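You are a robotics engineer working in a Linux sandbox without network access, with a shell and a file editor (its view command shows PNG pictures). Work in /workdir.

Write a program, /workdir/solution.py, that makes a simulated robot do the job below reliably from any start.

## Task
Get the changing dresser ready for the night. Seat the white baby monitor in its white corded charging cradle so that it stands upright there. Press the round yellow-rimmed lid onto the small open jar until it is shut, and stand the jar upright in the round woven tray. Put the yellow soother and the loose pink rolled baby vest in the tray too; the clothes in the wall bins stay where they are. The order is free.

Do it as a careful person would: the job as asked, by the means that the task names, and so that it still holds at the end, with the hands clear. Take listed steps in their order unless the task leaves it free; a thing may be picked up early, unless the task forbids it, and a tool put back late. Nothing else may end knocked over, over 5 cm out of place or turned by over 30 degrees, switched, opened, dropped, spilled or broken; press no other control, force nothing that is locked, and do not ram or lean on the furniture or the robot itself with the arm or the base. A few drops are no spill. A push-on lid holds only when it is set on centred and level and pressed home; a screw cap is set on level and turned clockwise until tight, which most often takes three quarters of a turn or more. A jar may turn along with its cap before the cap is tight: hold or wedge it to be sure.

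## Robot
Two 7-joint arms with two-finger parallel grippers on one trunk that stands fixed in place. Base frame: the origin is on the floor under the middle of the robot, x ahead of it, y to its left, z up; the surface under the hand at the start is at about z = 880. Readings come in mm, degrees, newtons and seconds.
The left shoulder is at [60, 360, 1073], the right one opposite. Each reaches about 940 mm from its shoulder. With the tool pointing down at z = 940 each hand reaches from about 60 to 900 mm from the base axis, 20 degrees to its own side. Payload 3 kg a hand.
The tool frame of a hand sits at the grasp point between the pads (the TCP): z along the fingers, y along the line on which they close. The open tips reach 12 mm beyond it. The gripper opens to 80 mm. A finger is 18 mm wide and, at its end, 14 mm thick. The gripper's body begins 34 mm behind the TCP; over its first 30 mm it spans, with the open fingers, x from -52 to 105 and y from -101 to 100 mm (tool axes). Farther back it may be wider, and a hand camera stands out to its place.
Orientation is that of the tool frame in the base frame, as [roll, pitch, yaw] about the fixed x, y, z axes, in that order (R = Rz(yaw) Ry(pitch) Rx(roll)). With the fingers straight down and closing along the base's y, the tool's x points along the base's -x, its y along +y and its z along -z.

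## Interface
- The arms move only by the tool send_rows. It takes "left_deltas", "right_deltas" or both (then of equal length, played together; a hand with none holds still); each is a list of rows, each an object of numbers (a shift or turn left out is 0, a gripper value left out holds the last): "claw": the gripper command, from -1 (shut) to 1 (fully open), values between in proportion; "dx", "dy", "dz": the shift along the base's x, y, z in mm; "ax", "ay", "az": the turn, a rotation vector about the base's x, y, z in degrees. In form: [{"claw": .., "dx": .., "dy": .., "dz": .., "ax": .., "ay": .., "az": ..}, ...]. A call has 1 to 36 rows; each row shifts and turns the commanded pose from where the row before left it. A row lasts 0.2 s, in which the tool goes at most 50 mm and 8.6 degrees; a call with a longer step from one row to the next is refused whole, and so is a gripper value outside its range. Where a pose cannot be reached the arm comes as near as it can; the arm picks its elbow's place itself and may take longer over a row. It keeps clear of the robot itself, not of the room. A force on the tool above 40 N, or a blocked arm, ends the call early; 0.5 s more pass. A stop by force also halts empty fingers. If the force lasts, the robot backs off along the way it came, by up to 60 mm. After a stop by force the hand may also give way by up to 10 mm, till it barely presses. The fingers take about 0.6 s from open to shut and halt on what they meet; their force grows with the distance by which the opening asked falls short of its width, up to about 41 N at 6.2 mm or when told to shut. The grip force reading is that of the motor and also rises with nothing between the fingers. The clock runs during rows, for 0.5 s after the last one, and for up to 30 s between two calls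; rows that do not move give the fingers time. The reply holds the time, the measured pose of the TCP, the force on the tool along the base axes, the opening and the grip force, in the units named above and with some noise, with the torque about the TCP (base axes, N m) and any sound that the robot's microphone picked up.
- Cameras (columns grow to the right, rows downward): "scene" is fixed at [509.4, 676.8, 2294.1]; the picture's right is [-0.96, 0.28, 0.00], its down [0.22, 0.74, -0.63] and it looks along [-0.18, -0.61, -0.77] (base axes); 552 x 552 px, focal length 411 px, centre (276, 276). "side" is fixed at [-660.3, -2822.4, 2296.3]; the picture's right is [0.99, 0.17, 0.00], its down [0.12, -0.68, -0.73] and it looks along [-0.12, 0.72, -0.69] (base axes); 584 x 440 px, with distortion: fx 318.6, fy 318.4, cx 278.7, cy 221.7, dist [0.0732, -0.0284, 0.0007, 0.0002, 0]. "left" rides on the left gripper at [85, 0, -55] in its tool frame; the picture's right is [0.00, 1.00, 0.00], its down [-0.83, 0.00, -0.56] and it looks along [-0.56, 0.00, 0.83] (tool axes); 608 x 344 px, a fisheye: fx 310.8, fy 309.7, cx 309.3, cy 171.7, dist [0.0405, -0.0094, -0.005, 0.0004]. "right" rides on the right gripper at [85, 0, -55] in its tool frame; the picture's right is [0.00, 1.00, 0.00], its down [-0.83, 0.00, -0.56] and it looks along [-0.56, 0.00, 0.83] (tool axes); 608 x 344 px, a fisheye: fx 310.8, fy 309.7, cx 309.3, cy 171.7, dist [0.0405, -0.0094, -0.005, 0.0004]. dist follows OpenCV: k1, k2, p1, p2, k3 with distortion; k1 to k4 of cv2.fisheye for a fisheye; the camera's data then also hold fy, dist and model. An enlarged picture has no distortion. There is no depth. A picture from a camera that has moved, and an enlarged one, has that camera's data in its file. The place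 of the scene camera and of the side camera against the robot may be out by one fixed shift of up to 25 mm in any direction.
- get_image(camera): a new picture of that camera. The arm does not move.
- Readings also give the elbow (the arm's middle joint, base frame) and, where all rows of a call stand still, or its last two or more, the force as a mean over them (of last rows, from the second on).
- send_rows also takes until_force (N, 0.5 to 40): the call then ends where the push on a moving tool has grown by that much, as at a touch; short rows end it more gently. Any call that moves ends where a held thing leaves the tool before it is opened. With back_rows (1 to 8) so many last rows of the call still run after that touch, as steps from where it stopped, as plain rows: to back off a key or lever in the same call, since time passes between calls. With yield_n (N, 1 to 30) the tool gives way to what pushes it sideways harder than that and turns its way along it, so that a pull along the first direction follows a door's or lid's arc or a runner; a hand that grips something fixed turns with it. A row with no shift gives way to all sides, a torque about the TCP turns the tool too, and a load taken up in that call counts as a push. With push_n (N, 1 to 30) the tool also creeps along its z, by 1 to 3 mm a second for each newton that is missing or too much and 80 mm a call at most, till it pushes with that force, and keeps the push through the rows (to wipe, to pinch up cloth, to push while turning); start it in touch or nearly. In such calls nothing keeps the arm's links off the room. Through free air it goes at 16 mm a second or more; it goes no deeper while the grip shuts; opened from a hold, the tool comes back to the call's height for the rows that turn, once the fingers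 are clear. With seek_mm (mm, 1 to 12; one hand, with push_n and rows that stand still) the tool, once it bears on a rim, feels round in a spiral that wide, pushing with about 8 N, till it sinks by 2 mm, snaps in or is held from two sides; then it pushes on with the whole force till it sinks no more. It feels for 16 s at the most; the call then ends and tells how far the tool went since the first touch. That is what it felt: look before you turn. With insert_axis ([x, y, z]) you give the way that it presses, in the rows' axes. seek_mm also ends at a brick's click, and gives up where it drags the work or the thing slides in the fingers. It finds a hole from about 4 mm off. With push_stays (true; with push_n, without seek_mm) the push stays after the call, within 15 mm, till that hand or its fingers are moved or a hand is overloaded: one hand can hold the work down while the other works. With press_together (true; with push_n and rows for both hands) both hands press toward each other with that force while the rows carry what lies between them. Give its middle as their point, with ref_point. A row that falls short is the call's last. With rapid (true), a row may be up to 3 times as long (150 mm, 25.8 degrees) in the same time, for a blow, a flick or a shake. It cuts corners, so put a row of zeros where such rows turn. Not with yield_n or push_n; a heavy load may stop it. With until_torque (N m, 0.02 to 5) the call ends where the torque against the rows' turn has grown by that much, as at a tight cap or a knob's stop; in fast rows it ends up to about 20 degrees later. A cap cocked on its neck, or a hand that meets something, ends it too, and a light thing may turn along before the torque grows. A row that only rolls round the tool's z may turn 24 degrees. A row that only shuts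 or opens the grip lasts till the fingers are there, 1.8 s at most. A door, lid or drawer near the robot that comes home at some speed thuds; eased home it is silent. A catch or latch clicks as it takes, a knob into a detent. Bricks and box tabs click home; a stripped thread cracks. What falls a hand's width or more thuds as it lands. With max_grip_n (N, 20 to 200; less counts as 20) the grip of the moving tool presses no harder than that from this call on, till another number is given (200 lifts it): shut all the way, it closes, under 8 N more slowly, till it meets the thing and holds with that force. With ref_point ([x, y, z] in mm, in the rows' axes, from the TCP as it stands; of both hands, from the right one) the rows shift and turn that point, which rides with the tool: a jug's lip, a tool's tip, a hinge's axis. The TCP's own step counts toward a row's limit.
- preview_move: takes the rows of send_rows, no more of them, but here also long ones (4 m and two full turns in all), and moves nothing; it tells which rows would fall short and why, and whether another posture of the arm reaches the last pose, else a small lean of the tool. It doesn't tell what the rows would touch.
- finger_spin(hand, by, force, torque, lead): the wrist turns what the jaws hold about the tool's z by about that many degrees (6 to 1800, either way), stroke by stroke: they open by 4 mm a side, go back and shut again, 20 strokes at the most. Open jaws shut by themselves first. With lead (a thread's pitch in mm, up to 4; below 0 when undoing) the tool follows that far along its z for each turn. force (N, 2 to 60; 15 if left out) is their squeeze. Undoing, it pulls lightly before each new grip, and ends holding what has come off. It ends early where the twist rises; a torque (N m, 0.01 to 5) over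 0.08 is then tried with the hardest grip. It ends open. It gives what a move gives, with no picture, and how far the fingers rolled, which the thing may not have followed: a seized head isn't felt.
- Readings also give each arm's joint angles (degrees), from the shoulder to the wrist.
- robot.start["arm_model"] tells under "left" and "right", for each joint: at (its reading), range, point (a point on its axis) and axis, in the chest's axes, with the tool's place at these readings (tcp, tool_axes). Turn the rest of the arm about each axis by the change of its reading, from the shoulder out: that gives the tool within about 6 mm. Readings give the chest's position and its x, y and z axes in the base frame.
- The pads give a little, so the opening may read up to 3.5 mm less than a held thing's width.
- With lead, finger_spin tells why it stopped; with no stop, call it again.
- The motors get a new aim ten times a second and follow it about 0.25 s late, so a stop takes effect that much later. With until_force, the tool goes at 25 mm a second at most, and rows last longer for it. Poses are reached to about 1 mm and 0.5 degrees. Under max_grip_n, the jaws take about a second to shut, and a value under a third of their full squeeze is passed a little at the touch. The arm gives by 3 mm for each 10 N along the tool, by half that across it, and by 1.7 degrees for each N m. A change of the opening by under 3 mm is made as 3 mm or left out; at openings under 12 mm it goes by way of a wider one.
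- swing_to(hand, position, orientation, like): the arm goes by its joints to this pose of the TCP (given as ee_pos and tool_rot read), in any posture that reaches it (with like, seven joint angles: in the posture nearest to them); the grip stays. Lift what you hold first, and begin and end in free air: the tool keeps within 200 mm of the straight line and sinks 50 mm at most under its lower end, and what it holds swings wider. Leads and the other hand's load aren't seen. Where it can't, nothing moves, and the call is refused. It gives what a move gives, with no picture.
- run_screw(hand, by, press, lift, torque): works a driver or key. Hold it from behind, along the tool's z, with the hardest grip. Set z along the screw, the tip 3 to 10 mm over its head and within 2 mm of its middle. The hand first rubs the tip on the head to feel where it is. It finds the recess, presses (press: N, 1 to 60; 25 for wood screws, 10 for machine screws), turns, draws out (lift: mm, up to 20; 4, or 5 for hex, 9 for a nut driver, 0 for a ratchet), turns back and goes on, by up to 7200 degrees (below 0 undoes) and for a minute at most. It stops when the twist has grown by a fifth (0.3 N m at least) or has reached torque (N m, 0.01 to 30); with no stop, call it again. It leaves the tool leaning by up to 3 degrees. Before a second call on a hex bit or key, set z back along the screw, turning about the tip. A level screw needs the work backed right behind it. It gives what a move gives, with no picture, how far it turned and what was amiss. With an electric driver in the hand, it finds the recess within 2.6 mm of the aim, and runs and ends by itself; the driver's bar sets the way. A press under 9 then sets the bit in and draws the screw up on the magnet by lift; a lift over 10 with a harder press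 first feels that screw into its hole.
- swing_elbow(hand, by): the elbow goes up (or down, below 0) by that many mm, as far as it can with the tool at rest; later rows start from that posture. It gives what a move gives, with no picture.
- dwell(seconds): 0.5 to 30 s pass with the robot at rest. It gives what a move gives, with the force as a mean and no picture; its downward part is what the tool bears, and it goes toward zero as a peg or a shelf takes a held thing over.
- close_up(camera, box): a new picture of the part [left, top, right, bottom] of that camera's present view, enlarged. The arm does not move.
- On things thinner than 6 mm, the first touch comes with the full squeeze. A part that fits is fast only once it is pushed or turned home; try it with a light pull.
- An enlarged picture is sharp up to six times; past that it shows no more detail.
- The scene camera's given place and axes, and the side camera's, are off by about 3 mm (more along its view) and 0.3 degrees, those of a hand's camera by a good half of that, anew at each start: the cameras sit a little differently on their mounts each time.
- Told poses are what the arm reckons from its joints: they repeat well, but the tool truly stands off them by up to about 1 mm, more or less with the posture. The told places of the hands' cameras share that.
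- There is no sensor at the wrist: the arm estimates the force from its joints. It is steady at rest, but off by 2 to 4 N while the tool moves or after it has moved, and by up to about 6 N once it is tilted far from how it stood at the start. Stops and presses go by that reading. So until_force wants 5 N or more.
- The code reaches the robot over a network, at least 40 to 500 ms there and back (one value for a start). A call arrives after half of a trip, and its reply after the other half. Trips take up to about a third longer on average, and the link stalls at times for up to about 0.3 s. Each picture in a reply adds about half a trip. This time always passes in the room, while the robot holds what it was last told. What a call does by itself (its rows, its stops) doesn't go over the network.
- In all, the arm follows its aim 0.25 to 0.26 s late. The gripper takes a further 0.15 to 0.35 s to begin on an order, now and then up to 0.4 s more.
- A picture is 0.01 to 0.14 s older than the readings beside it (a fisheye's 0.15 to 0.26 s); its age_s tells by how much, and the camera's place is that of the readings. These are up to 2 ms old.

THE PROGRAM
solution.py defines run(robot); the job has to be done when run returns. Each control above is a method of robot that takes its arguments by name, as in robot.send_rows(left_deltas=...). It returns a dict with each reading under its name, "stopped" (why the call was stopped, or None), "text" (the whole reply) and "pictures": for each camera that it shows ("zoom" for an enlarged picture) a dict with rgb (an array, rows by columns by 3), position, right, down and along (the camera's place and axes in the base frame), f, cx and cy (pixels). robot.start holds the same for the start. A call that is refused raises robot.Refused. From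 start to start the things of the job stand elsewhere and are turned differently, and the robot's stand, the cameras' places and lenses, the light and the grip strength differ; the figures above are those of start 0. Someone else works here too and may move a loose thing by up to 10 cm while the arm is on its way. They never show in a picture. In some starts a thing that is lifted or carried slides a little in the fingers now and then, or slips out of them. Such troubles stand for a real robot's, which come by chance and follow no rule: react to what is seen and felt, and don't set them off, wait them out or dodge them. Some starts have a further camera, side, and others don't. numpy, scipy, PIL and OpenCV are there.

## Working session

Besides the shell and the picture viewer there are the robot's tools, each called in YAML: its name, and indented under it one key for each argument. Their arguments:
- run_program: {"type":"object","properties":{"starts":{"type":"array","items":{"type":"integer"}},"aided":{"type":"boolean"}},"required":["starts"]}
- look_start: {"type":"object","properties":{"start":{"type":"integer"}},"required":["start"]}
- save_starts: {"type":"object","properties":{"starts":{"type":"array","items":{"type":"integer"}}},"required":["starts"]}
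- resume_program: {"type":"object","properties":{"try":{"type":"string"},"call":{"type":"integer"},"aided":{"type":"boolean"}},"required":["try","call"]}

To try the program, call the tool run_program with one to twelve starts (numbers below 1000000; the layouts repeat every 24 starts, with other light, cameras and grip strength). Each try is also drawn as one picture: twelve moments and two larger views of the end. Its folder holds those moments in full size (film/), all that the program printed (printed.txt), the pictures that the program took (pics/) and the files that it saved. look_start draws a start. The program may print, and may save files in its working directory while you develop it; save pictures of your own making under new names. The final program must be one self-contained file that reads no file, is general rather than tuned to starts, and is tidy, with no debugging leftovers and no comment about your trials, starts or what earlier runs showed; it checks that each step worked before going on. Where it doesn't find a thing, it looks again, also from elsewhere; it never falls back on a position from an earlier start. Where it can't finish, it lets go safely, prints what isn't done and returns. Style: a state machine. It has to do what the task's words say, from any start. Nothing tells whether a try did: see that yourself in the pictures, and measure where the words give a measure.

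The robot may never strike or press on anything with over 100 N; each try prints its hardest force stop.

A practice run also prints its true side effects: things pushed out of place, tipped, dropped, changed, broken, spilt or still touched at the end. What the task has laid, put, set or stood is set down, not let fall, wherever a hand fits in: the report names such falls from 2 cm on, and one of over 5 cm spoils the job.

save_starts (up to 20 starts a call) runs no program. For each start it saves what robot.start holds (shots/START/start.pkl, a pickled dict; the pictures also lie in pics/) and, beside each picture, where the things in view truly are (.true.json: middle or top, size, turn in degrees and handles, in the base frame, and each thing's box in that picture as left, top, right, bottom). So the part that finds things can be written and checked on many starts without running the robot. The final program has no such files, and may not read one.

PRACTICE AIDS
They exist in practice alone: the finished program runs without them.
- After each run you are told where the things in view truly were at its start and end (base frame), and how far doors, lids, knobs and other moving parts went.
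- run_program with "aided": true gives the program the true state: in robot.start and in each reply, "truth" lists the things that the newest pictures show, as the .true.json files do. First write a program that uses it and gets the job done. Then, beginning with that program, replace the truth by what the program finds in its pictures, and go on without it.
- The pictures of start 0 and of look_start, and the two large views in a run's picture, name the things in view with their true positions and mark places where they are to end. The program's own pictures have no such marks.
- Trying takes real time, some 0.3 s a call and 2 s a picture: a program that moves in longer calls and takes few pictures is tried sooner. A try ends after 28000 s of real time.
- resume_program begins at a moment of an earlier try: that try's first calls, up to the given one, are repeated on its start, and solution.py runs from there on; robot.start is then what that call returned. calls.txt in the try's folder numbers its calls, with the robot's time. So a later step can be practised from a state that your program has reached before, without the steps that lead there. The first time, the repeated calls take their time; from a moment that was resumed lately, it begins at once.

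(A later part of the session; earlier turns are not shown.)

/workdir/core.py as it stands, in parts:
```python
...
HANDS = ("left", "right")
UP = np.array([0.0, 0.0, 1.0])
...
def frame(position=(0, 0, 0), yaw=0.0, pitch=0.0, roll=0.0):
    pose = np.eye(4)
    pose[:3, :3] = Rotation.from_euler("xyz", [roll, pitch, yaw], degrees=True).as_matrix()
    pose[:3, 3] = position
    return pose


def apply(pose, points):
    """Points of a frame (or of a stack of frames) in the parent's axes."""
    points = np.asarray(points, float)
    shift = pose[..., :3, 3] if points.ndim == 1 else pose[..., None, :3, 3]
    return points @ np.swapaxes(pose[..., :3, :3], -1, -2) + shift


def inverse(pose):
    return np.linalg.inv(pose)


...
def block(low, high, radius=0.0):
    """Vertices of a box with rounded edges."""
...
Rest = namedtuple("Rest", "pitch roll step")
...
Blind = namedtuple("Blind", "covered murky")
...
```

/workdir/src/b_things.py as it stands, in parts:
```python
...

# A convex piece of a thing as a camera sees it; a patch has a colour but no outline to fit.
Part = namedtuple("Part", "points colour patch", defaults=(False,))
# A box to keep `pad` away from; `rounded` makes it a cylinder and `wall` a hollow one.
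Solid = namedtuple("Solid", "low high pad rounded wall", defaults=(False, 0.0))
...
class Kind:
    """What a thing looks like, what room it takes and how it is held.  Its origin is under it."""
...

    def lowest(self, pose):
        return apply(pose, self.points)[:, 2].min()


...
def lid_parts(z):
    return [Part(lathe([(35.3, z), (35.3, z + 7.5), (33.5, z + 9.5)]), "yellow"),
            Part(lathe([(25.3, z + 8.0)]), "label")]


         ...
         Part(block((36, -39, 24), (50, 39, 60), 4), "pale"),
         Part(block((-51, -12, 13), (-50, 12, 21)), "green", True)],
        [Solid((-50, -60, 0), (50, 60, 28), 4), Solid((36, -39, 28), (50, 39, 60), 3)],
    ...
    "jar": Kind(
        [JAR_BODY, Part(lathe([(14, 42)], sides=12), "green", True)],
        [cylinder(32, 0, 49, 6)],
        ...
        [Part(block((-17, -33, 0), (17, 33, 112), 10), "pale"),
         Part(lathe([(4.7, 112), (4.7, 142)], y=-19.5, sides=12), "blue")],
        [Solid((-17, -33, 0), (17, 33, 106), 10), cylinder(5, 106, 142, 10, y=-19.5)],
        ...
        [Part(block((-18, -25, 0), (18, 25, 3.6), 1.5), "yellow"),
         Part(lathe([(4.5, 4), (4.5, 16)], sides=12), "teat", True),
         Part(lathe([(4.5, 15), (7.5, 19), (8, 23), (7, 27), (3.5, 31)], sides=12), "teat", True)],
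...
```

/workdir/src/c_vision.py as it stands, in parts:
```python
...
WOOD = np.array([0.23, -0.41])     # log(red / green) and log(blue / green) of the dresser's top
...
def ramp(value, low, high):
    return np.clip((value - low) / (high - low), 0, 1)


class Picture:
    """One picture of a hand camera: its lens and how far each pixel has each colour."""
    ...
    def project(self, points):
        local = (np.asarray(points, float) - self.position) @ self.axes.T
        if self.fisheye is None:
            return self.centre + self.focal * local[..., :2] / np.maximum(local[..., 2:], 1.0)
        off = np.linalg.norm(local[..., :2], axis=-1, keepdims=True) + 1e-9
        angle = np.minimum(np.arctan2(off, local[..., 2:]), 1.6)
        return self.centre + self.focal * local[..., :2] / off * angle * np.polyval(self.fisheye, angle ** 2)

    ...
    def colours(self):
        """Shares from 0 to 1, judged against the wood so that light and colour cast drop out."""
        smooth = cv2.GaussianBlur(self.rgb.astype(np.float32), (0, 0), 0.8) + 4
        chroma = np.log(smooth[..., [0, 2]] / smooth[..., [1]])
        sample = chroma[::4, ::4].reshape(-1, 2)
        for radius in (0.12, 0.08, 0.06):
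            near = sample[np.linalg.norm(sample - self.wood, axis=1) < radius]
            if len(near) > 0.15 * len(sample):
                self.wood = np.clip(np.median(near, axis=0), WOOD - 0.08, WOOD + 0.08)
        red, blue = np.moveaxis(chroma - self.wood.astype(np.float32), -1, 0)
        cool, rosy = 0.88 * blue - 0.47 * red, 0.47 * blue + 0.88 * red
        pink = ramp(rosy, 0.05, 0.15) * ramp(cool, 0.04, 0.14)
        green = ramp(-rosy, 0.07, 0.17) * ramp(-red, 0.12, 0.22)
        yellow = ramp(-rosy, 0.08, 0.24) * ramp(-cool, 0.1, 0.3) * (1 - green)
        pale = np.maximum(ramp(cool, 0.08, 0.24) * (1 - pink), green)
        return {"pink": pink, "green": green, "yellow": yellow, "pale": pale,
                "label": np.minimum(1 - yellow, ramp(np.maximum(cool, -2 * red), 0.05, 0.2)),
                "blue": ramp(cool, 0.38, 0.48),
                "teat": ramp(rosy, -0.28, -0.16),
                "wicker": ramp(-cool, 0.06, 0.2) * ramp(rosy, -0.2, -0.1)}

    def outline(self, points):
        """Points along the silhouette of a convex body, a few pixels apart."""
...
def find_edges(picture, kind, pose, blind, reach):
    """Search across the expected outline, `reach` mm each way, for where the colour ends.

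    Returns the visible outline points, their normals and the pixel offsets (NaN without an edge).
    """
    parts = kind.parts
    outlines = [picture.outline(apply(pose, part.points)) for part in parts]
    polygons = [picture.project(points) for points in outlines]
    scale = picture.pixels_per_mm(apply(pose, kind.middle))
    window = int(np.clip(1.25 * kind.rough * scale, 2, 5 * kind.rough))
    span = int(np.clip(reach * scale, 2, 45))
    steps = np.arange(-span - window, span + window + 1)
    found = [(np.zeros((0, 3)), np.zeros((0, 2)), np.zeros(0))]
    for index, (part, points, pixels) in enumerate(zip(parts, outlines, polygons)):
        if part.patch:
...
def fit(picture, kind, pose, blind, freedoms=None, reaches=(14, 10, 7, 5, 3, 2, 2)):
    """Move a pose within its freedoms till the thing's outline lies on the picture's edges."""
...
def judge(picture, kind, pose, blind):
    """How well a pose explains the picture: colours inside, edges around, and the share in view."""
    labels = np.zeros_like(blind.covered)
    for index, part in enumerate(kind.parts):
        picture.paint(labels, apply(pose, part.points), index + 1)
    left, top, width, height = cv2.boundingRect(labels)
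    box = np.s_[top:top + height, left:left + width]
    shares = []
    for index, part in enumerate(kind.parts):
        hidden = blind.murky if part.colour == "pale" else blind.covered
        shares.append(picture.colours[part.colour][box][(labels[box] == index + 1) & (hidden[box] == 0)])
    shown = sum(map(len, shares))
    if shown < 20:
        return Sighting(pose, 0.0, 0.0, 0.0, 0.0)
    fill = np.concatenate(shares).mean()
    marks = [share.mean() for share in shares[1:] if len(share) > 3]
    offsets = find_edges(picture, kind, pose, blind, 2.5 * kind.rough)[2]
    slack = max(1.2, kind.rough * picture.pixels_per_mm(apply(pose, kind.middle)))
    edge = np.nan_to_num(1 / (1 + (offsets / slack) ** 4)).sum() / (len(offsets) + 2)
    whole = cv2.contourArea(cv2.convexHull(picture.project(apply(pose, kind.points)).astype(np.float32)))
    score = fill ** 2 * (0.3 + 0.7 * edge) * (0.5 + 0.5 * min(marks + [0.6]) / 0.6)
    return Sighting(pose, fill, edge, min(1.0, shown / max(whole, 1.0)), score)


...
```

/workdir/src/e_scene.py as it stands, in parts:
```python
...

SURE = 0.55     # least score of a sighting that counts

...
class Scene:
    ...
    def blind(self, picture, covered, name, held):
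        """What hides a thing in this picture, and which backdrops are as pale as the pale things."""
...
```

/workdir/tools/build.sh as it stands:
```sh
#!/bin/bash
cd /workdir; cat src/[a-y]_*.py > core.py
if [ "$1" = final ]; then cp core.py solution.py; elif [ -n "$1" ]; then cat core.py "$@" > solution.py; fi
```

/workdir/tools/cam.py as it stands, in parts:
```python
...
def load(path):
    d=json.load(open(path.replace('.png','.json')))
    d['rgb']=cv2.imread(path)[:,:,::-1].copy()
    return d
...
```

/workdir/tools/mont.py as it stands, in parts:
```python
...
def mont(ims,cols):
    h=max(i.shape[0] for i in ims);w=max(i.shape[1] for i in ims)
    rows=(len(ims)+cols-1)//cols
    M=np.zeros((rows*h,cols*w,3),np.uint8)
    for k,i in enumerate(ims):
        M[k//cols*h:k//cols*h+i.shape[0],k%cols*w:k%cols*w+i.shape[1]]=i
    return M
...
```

View /workdir/view/a.jpg

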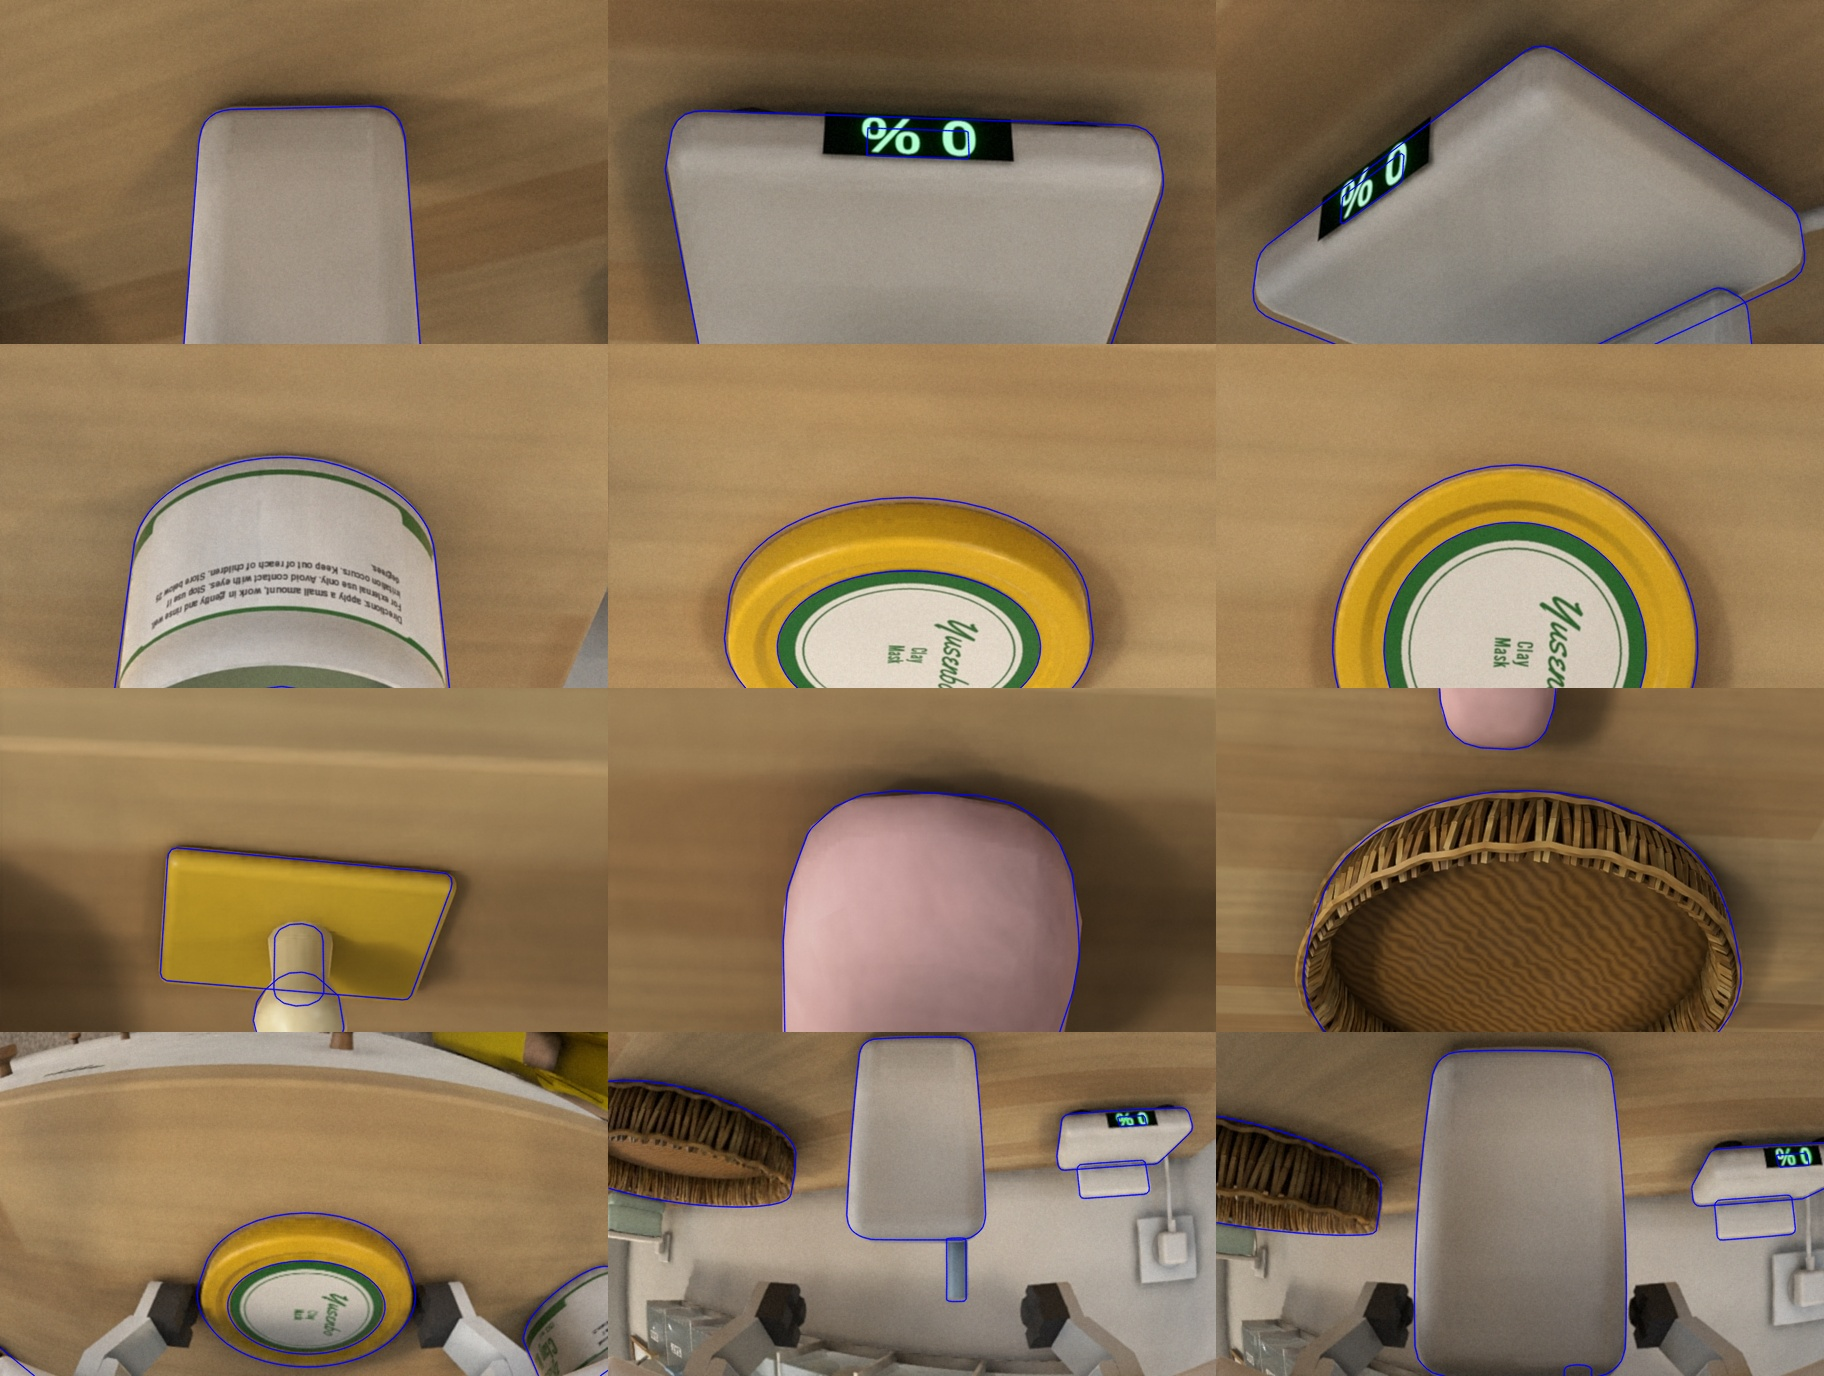

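```bash
cd /workdir; cat > tools/ed.py <<'E'
def sub(f,a,b,n=1):
    f='/workdir/src/'+f if '/' not in f else f
    s=open(f).read(); assert s.count(a)>=1,(f,a); assert n==0 or s.count(a)==n,(f,a,s.count(a)); open(f,'w').write(s.replace(a,b))
E
python3 - <<'E'
import sys; sys.path.insert(0,'tools')
from ed import sub
sub('b_things.py','''# A convex piece of a thing as a camera sees it; a patch has a colour but no outline to fit.
Part = namedtuple("Part", "points colour patch", defaults=(False,))''','''# A convex piece of a thing as a camera sees it; a patch has a colour but no outline to fit.
# It shows only where the direction to the camera, times `facing`, is more than `least`.
Part = namedtuple("Part", "points colour patch facing least", defaults=(False, UP, -2.0))''')
sub('b_things.py','''(25.3, z + 8.0)]), "label")]''','''(25.3, z + 8.0)]), "label", least=0.25)]''')
sub('b_things.py','''(-50, 12, 21)), "green", True)]''','''(-50, 12, 19)), "green", True, (-1, 0, 0), 0.2)]''')
sub('b_things.py','''(-51, -12, 13)''','''(-51, -12, 11)''')
sub('b_things.py','''sides=12), "green", True)]''','''sides=12), "green", True, least=0.5)]''')
sub('b_things.py','''sides=12), "blue")]''','''sides=12), "blue", least=-0.1)]''')
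sub('b_things.py','''"teat", True)''','''"teat", True, least=0)''',2)
sub('b_things.py','''    def lowest(self, pose):''','''    def parts_shown(self, pose, camera):
        local = apply(inverse(pose), camera)
        sights = [local - part.points.mean(axis=0) for part in self.parts]
        return [part for part, sight in zip(self.parts, sights)
                if sight @ part.facing > part.least * np.linalg.norm(sight)]

    def lowest(self, pose):''')
sub('c_vision.py','''    parts = kind.parts
''','''    parts = kind.parts_shown(pose, picture.position)
''')
sub('c_vision.py','''    labels = np.zeros_like(blind.covered)
    for index, part in enumerate(kind.parts):''','''    labels, parts = np.zeros_like(blind.covered), kind.parts_shown(pose, picture.position)
    for index, part in enumerate(parts):''')
sub('c_vision.py','''    shares = []
    for index, part in enumerate(kind.parts):''','''    shares = []
    for index, part in enumerate(parts):''')
sub('c_vision.py','''        return {"pink": pink,''','''        wicker = ramp(-cool, 0.06, 0.2) * ramp(rosy, -0.2, -0.1)
        dark = ramp(smooth[..., 0] / np.median(smooth[::4, ::4, 0]), 0.75, 0.4) * (1 - wicker)
        return {"pink": pink, "dark": dark,''')
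sub('c_vision.py','''"wicker": ramp(-cool, 0.06, 0.2) * ramp(rosy, -0.2, -0.1)}''','''"wicker": cv2.morphologyEx(wicker, cv2.MORPH_CLOSE, np.ones((5, 5), np.uint8))}''')
sub('e_scene.py','SURE = 0.55','SURE = 0.47')
E
tools/build.sh; cd tools; cat > tv5.py <<'E'
from tv import *
ims=[]
for s in (0,5,11,20):
    d=pickle.load(open(f'/workdir/shots/{s}/start.pkl','rb'))
    for h in HANDS:
        pic=Picture(d['pictures'][h],WOOD)
        a=cv2.resize(pic.rgb[240:330,135:225,::-1],None,fx=4,fy=4,interpolation=cv2.INTER_CUBIC)
        T=frame(d[h+'_ee_pos'],*d[h+'_tool_rot'][::-1])
        pts=apply(T,block((-9,-56,-8),(9,-40,12)))
        cv2.polylines(a,[((pic.project(pic.outline(pts))-(135,240)+.5)*4).astype(np.int32)],True,(255,0,0),1)
        ims+= [a,cv2.cvtColor(cv2.resize((pic.colours['dark'][240:330,135:225]*255).astype(np.uint8),None,fx=4,fy=4),8)]
cv2.imwrite('/workdir/view/a.jpg',mont(ims,4))
E
python3 tv5.py
```

```text
(no output)
```

View /workdir/view/a.jpg

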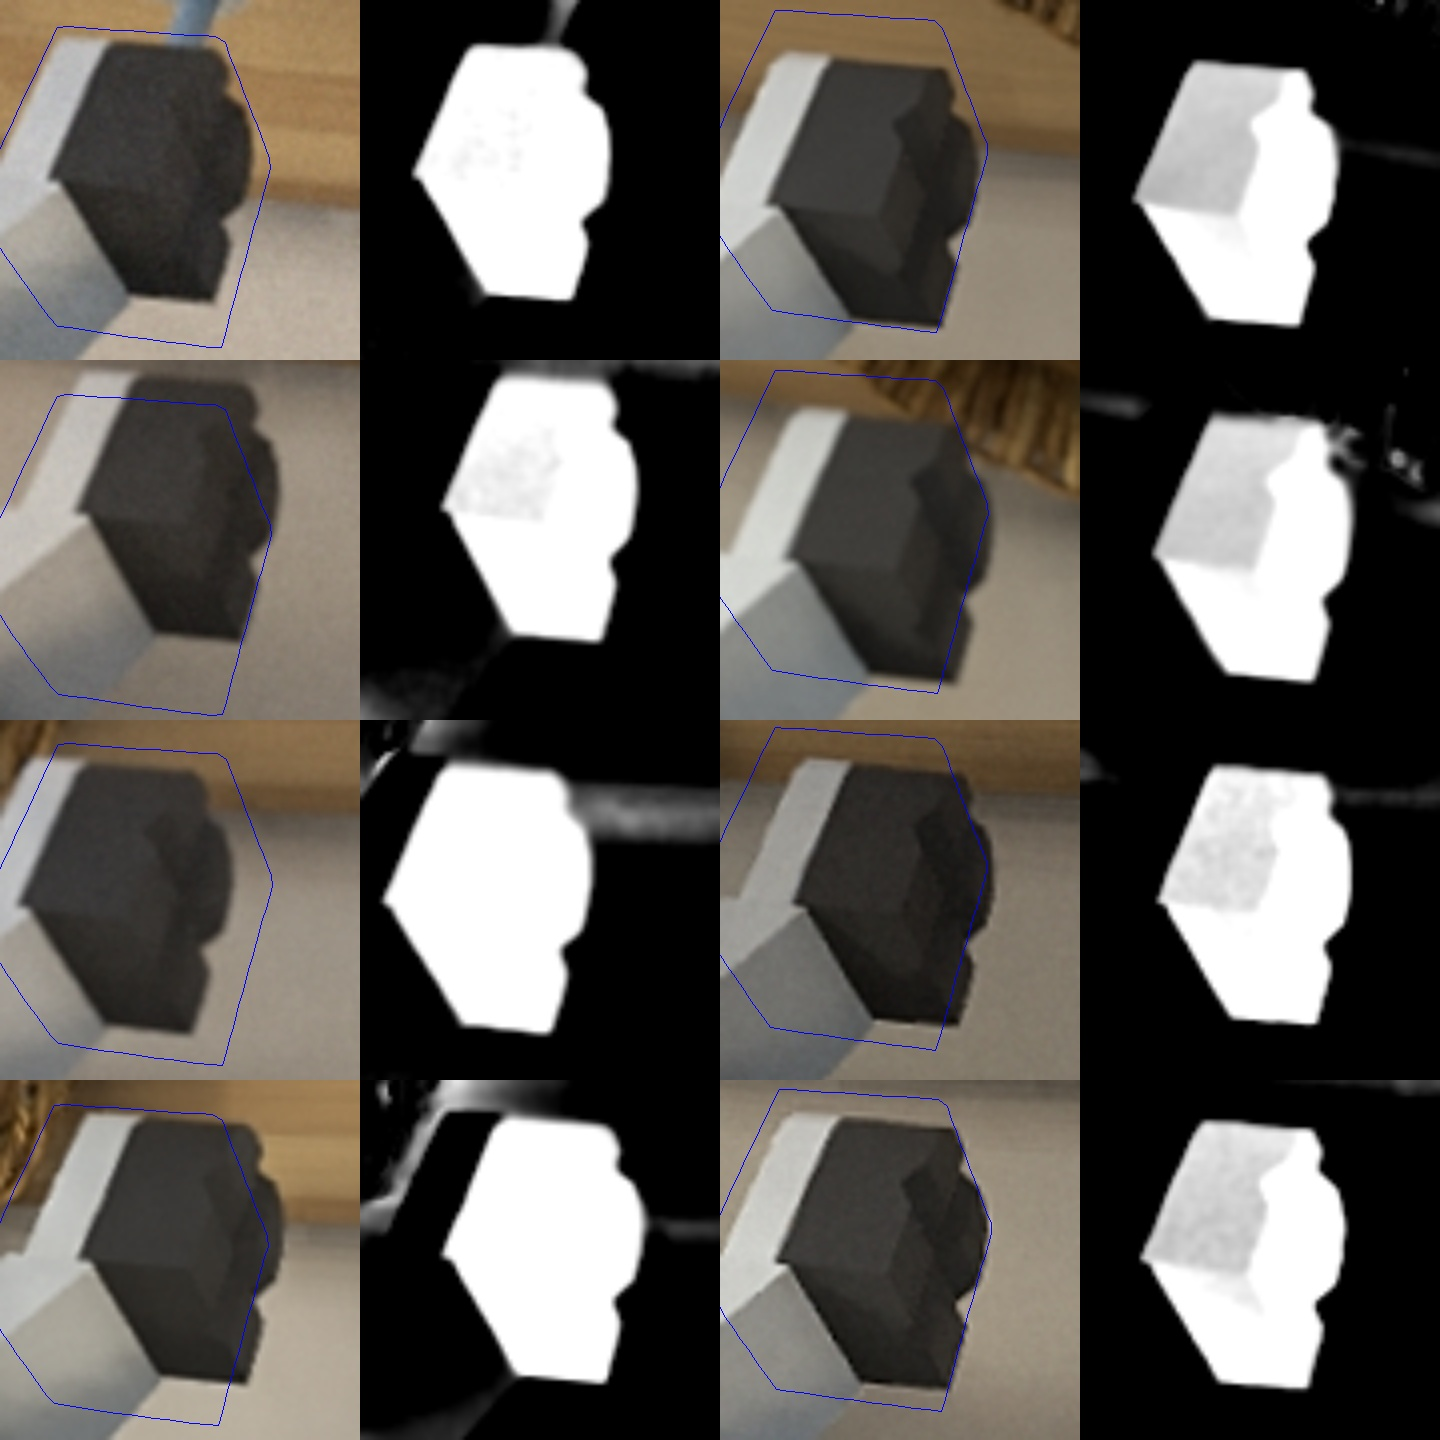

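```bash
cd /workdir/tools; cat > tv6.py <<'E'
from tv import *
from scipy.optimize import least_squares
D=[]
for s in range(24):
    d=pickle.load(open(f'/workdir/shots/{s}/start.pkl','rb'))
    for h in HANDS:
        pic=Picture(d['pictures'][h],WOOD); dk=pic.colours['dark']; pic.__dict__['colours']={'dark':dk}
        D.append((s,h,pic,frame(d[h+'_ee_pos'],*d[h+'_tool_rot'][::-1]),d[h+'_gripper_width']))
def kind(p,w):
    x0,x1,y0,y1,z0,z1,r,yb=p
    pts=np.vstack([block((x0,y0,z0),(x1,y1,z1)),[((x0+x1)/2+r*np.cos(a),yb,(z0+z1)/2+r*np.sin(a)) for a in np.arange(12)*np.pi/6]])+[0,w/2,0]
    return Kind([Part(pts*[1,sg,1],'dark') for sg in(1,-1)],[],[Rest(0,0,30)],rough=0.5)
Z=np.zeros((344,608),np.uint8); B=Blind(Z,Z)
p=np.array([-8.5,8.5,1.5,9,-7,10,8,0.])
for it in range(4):
    E=[];O=[];S=[]
    for s,h,pic,T,w in D:
        k=kind(p,w); g=fit(pic,k,T,B,np.eye(3,6)*10,(6,5,4,3,2,1.5,1,1)); O.append((inverse(T)@g.pose)[:3,3]); S.append((g.score,g.fill,g.edge))
        pts,n,o=find_edges(pic,k,g.pose,B,2); ok=~np.isnan(o); E.append((pic.project(pts)+n*o[:,None])[ok])
    O=np.array(O); print(np.round(p,2),'mean',O.mean(0).round(2),'sd',O.std(0).round(2),'score',np.mean(S,0).round(2),np.min(S,0).round(2))
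    O0=O-O.mean(0)
    def res(p):
        r=[]
        for (s,h,pic,T,w),o,e in list(zip(D,O0,E))[::3]:
            polys=[pic.project(pic.outline(apply(T,q.points+o))).astype(np.float32) for q in kind(p,w).parts]
            r+=[max(cv2.pointPolygonTest(pl,tuple(map(float,x)),True) for pl in polys) for x in e[::2]]
        return np.array(r)
    p=least_squares(res,p,loss='cauchy',diff_step=None,x_scale=1,jac=lambda p:np.array([(res(p+0.1*e)-res(p-0.1*e))/0.2 for e in np.eye(8)]).T,max_nfev=6).x
print(np.round(O,1).reshape(24,6)); print([w for *_,w in D][:10])
E
python3 tv6.py
```

```text
[-8.5  8.5  1.5  9.  -7.  10.   8.   0. ] mean [-0.14  0.1   2.37] sd [1.71 1.08 1.78] score [0.55 0.88 0.58] [0.46 0.81 0.53]
[-8.2   8.94  1.09  8.83 -5.28 10.29  8.28 -0.38] mean [-0.18  0.18  0.3 ] sd [1.68 1.04 1.75] score [0.63 0.9  0.68] [0.52 0.83 0.63]
[-9.97  8.51  1.14  9.49 -4.16 10.36  8.96  0.29] mean [-0.05  0.14 -0.03] sd [1.74 1.05 1.78] score [0.71 0.9  0.83] [0.61 0.84 0.76]
[-9.46  8.74  0.94  9.36 -4.24  9.99 11.02  1.05] mean [-0.02  0.14  0.01] sd [1.74 1.05 1.77] score [0.73 0.9  0.85] [0.62 0.83 0.78]
[[-1.  -1.8  1.7 -0.6  0.3 -2.5]
 [-1.4 -1.   1.6 -1.7  0.   1.5]
 [ 2.   0.8 -1.5  0.5  1.1 -0.6]
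 [-0.6  0.9  1.2  0.6 -1.4 -1. ]
 [ 0.9  0.8  1.3 -0.4  0.3  0.4]
 [ 1.9  1.3  3.3 -1.   1.5 -1.5]
 [ 3.3  0.  -3.5 -0.9  0.2 -0.8]
 [ 1.1 -0.2 -0.2 -1.8  0.9  0.4]
 [ 1.1  0.4 -3.7 -1.7  1.5  1.9]
 [ 0.  -1.1  0.5  3.9  0.9  0.5]
 [ 1.5  0.4  2.1 -1.   0.9  0.5]
 [ 1.8 -2.3 -1.4 -2.4  0.7  0.8]
 [ 1.7  2.  -1.7 -2.  -2.5 -0.8]
 [-0.7  0.5  0.5 -0.1  1.2  2. ]
 [ 2.5  0.2 -1.2 -0.9  0.1  2.9]
 [ 0.7  1.2 -0.1  2.1  0.4 -4.1]
 [ 0.2 -1.3  1.9 -2.  -1.1 -0.2]
 [ 1.2 -0.7  3.1 -1.6 -0.2 -2.2]
 [ 1.   0.4 -0.8  0.5 -1.1  0.7]
 [ 3.6 -0.7 -2.9 -2.6 -0.8  1.3]
 [ 0.4  2.1  1.   0.7  0.8 -1.5]
 [-1.2  0.6  2.1 -2.2  0.2 -1. ]
 [-1.4 -0.8  1.6 -2.  -0.5  0.9]
 [ 1.3  1.5 -1.6 -4.4  0.  -0.3]]
[79.9, 79.9, 80.0, 80.0, 79.9, 79.9, 80.1, 80.1, 79.9, 79.9]
```

```bash
cd /workdir; grep -n "^go left\|^still" runs/004_start0/printed.txt | cut -c1-260 | sed -n 1,32p; grep -n -i "snap" runs/004_start0/printed.txt | cut -c1-900
```

```text
1:go left [ 430  150 1100] -> [429.7, 149.8, 1100.1] [-180.0, 0.1, -180.0] None F [-0.7, 0.1, -0.5] w 79.9 0.0 J [16.3, -23.2, 12.1, 137.9, 5.2, 64.8, 25.3] [] t 1.4 2.6
2:still left [430.1, 150.0, 1100.1] [-180.0, 0.0, -180.0] None F [-1.3, -0.3, 0.1] w 79.9 0.1 t 2.4 []
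3:still left [430.1, 150.0, 1100.1] [-180.0, 0.0, -180.0] None F [-1.3, -0.2, 0.1] w 79.9 0.1 t 3.8 []
5:go left [ 430  150 1100] -> [430.1, 150.0, 1100.6] [179.9, 0.0, -90.1] None F [-1.1, 0.6, -0.5] w 79.9 0.0 J [1.1, -25.1, 25.7, 137.4, 11.6, 66.1, 109.8] [] t 10.5 5.3
7:go left [ 496  157 1020] -> [496.1, 156.6, 1020.2] [-179.9, -0.1, 179.8] None F [-0.4, -0.3, -0.5] w 79.9 0.0 J [9.3, -8.0, 15.4, 135.4, 2.8, 52.3, 22.6] [] t 17.1 5.1
8:still left [496.0, 156.7, 1019.9] [180.0, -0.1, -180.0] None F [0.1, 0.2, 0.1] w 79.9 0.0 t 18.1 []
9:go left [ 496  157 1020] -> [496.0, 156.7, 1019.9] [180.0, -0.1, -180.0] None F [0.0, 0.2, 0.1] w 79.9 0.0 J [9.3, -8.0, 15.5, 135.5, 2.8, 52.4, 22.8] [] t 18.9 1.3
10:go left [496 157 950] -> [495.5, 157.7, 950.5] [-179.9, 0.1, -180.0] None F [-1.2, 1.0, 0.0] w 79.9 0.1 J [9.1, -1.2, 15.9, 139.8, 0.5, 41.3, 24.5] [] t 20.1 1.7
11:still left [495.8, 158.0, 950.1] [-179.9, 0.1, -180.0] None F [-0.7, 0.2, -0.4] w 79.9 0.0 t 21.2 []
12:go left [496 157 950] -> [496.4, 156.3, 950.3] [-179.9, 0.1, -180.0] None F [-1.1, -0.8, 0.3] w 79.9 0.1 J [9.1, -1.0, 15.9, 139.5, 0.4, 41.3, 24.7] [] t 22.0 1.2
13:go left [496 157 900] -> [495.2, 157.2, 899.7] [-179.9, 0.1, -180.0] None F [0.3, -0.7, 0.2] w 79.9 0.1 J [9.2, 5.3, 15.5, 141.2, -2.5, 33.6, 26.8] [] t 24.0 3.1
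14:still left [495.3, 157.2, 899.8] [-179.9, 0.1, -180.0] None F [0.3, -0.7, -0.1] w 79.9 0.0 t 25.0 []
15:go left [496 157 900] -> [496.1, 156.9, 899.6] [179.9, -0.4, 180.0] None F [-0.9, -0.5, 0.4] w 79.9 0.1 J [9.2, 5.6, 15.5, 140.7, -2.5, 34.3, 26.7] [] t 25.8 1.3
16:go left [496 157 885] -> [496.5, 156.6, 892.3] [-180.0, -0.4, 180.0] stopped in row 7 (left hand): the force on the tool changed by as much as was asked; the commanded pose now lies on the row's line, as far along as the tool got F [-1.5, 0.5, 0.0] w 79.9 0
38:still left [496.5, 156.6, 892.3] [-180.0, -0.4, 180.0] None F [-1.2, 0.3, -0.5] w 79.9 0.0 t 29.1 []
39:go left [496. 157. 894.] -> [495.8, 158.0, 893.4] [-180.0, -0.4, 180.0] None F [-1.0, -0.7, -1.3] w 79.9 0.0 J [9.2, 6.4, 15.4, 140.9, -2.9, 33.3, 26.9] [] t 30.1 1.9
40:still left [495.8, 157.9, 893.3] [179.9, -0.4, 180.0] None F [-1.0, -0.8, -1.3] w 71.0 24.1 t 31.5 []
41:still left [495.8, 157.9, 893.3] [179.9, -0.4, 180.0] None F [-1.0, -0.8, -1.3] w 71.0 23.9 t 32.5 []
43:go left [496 157 960] -> [495.8, 156.6, 959.4] [-180.0, -0.4, 180.0] None F [0.2, -1.3, -1.0] w 71.0 23.3 J [9.2, -2.0, 15.8, 138.9, 1.0, 43.4, 24.3] [] t 34.3 4.3
45:go left [592 295 960] -> [591.8, 295.9, 960.5] [179.9, 0.0, 180.0] None F [-0.2, -0.4, -1.6] w 71.0 23.6 J [0.2, 6.3, 6.8, 128.3, -1.2, 45.5, 7.8] [] t 36.5 4.9
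47:go left [522 295 955] -> [521.8, 294.3, 954.5] [179.7, -0.3, -180.0] None F [-1.0, -0.6, -1.0] w 71.0 23.9 J [0.8, -3.7, 7.3, 141.9, 0.3, 42.1, 7.9] [] t 38.1 3.1
48:still left [521.9, 294.3, 954.6] [179.7, -0.3, -180.0] None F [-0.9, -0.9, -0.5] w 71.0 23.7 t 39.1 []
49:go left [522 295 955] -> [521.8, 294.2, 955.7] [-179.6, 0.1, 180.0] None F [0.0, -0.1, -1.6] w 71.0 24.1 J [0.8, -4.0, 7.2, 142.2, 1.3, 41.7, 7.1] [] t 40.0 2.2
51:go left [522 295 925] -> [521.6, 295.9, 938.0] [-179.7, 0.0, 180.0] stopped in row 11 (left hand): the force on the tool changed by as much as was asked; the commanded pose now lies on the row's line, as far along as the tool got F [-0.6, -0.4, 0.5] w 71.0 
73:still left [521.6, 295.9, 938.0] [-179.7, 0.0, 180.0] None F [-0.7, -0.2, 0.3] w 71.0 23.8 t 44.2 []
76:go left [522 295 920] -> [522.3, 295.6, 935.4] [-179.8, 0.7, -179.8] stopped in row 19 (left hand): the force on the tool changed by as much as was asked; the commanded pose now lies on the row's line, as far along as the tool got F [-1.6, 0.8, 2.2] w 71.0 
99:still left [521.5, 295.7, 935.7] [-179.9, 0.2, -179.8] None F [0.1, 0.5, -0.5] w 71.0 23.2 t 50.0 []
102:still left [521.5, 295.7, 935.8] [-179.9, 0.2, -179.8] None F [-0.9, 0.7, -0.3] w 79.9 0.1 t 51.4 []
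103:go left [522 295 980] -> [522.7, 295.6, 979.1] [-179.9, 0.3, -179.8] None F [-0.8, 0.6, -1.3] w 79.9 0.2 J [0.9, -6.5, 7.0, 141.0, 1.2, 45.2, 7.2] [] t 52.6 2.6
106:still left [522.6, 295.5, 979.2] [-179.9, 0.2, -179.8] None F [-1.0, 0.7, -1.1] w 0.0 0.0 t 56.4 []
107:go left [522 295 950] -> [521.2, 294.8, 950.3] [-179.9, 0.2, -179.8] None F [-0.6, -0.6, 1.8] w 0.0 0.1 J [0.9, -3.5, 7.1, 142.6, 0.7, 40.7, 7.6] [] t 57.5 2.5
108:go left [522 295 925] -> [522.1, 294.6, 945.4] [-179.9, 0.2, -179.8] stopped in row 22 (left hand): the force on the tool changed by as much as was asked; the commanded pose now lies on the row's line, as far along as the tool got F [-0.6, 0.6, 1.4] w 0.0 
97:heard: snap
```

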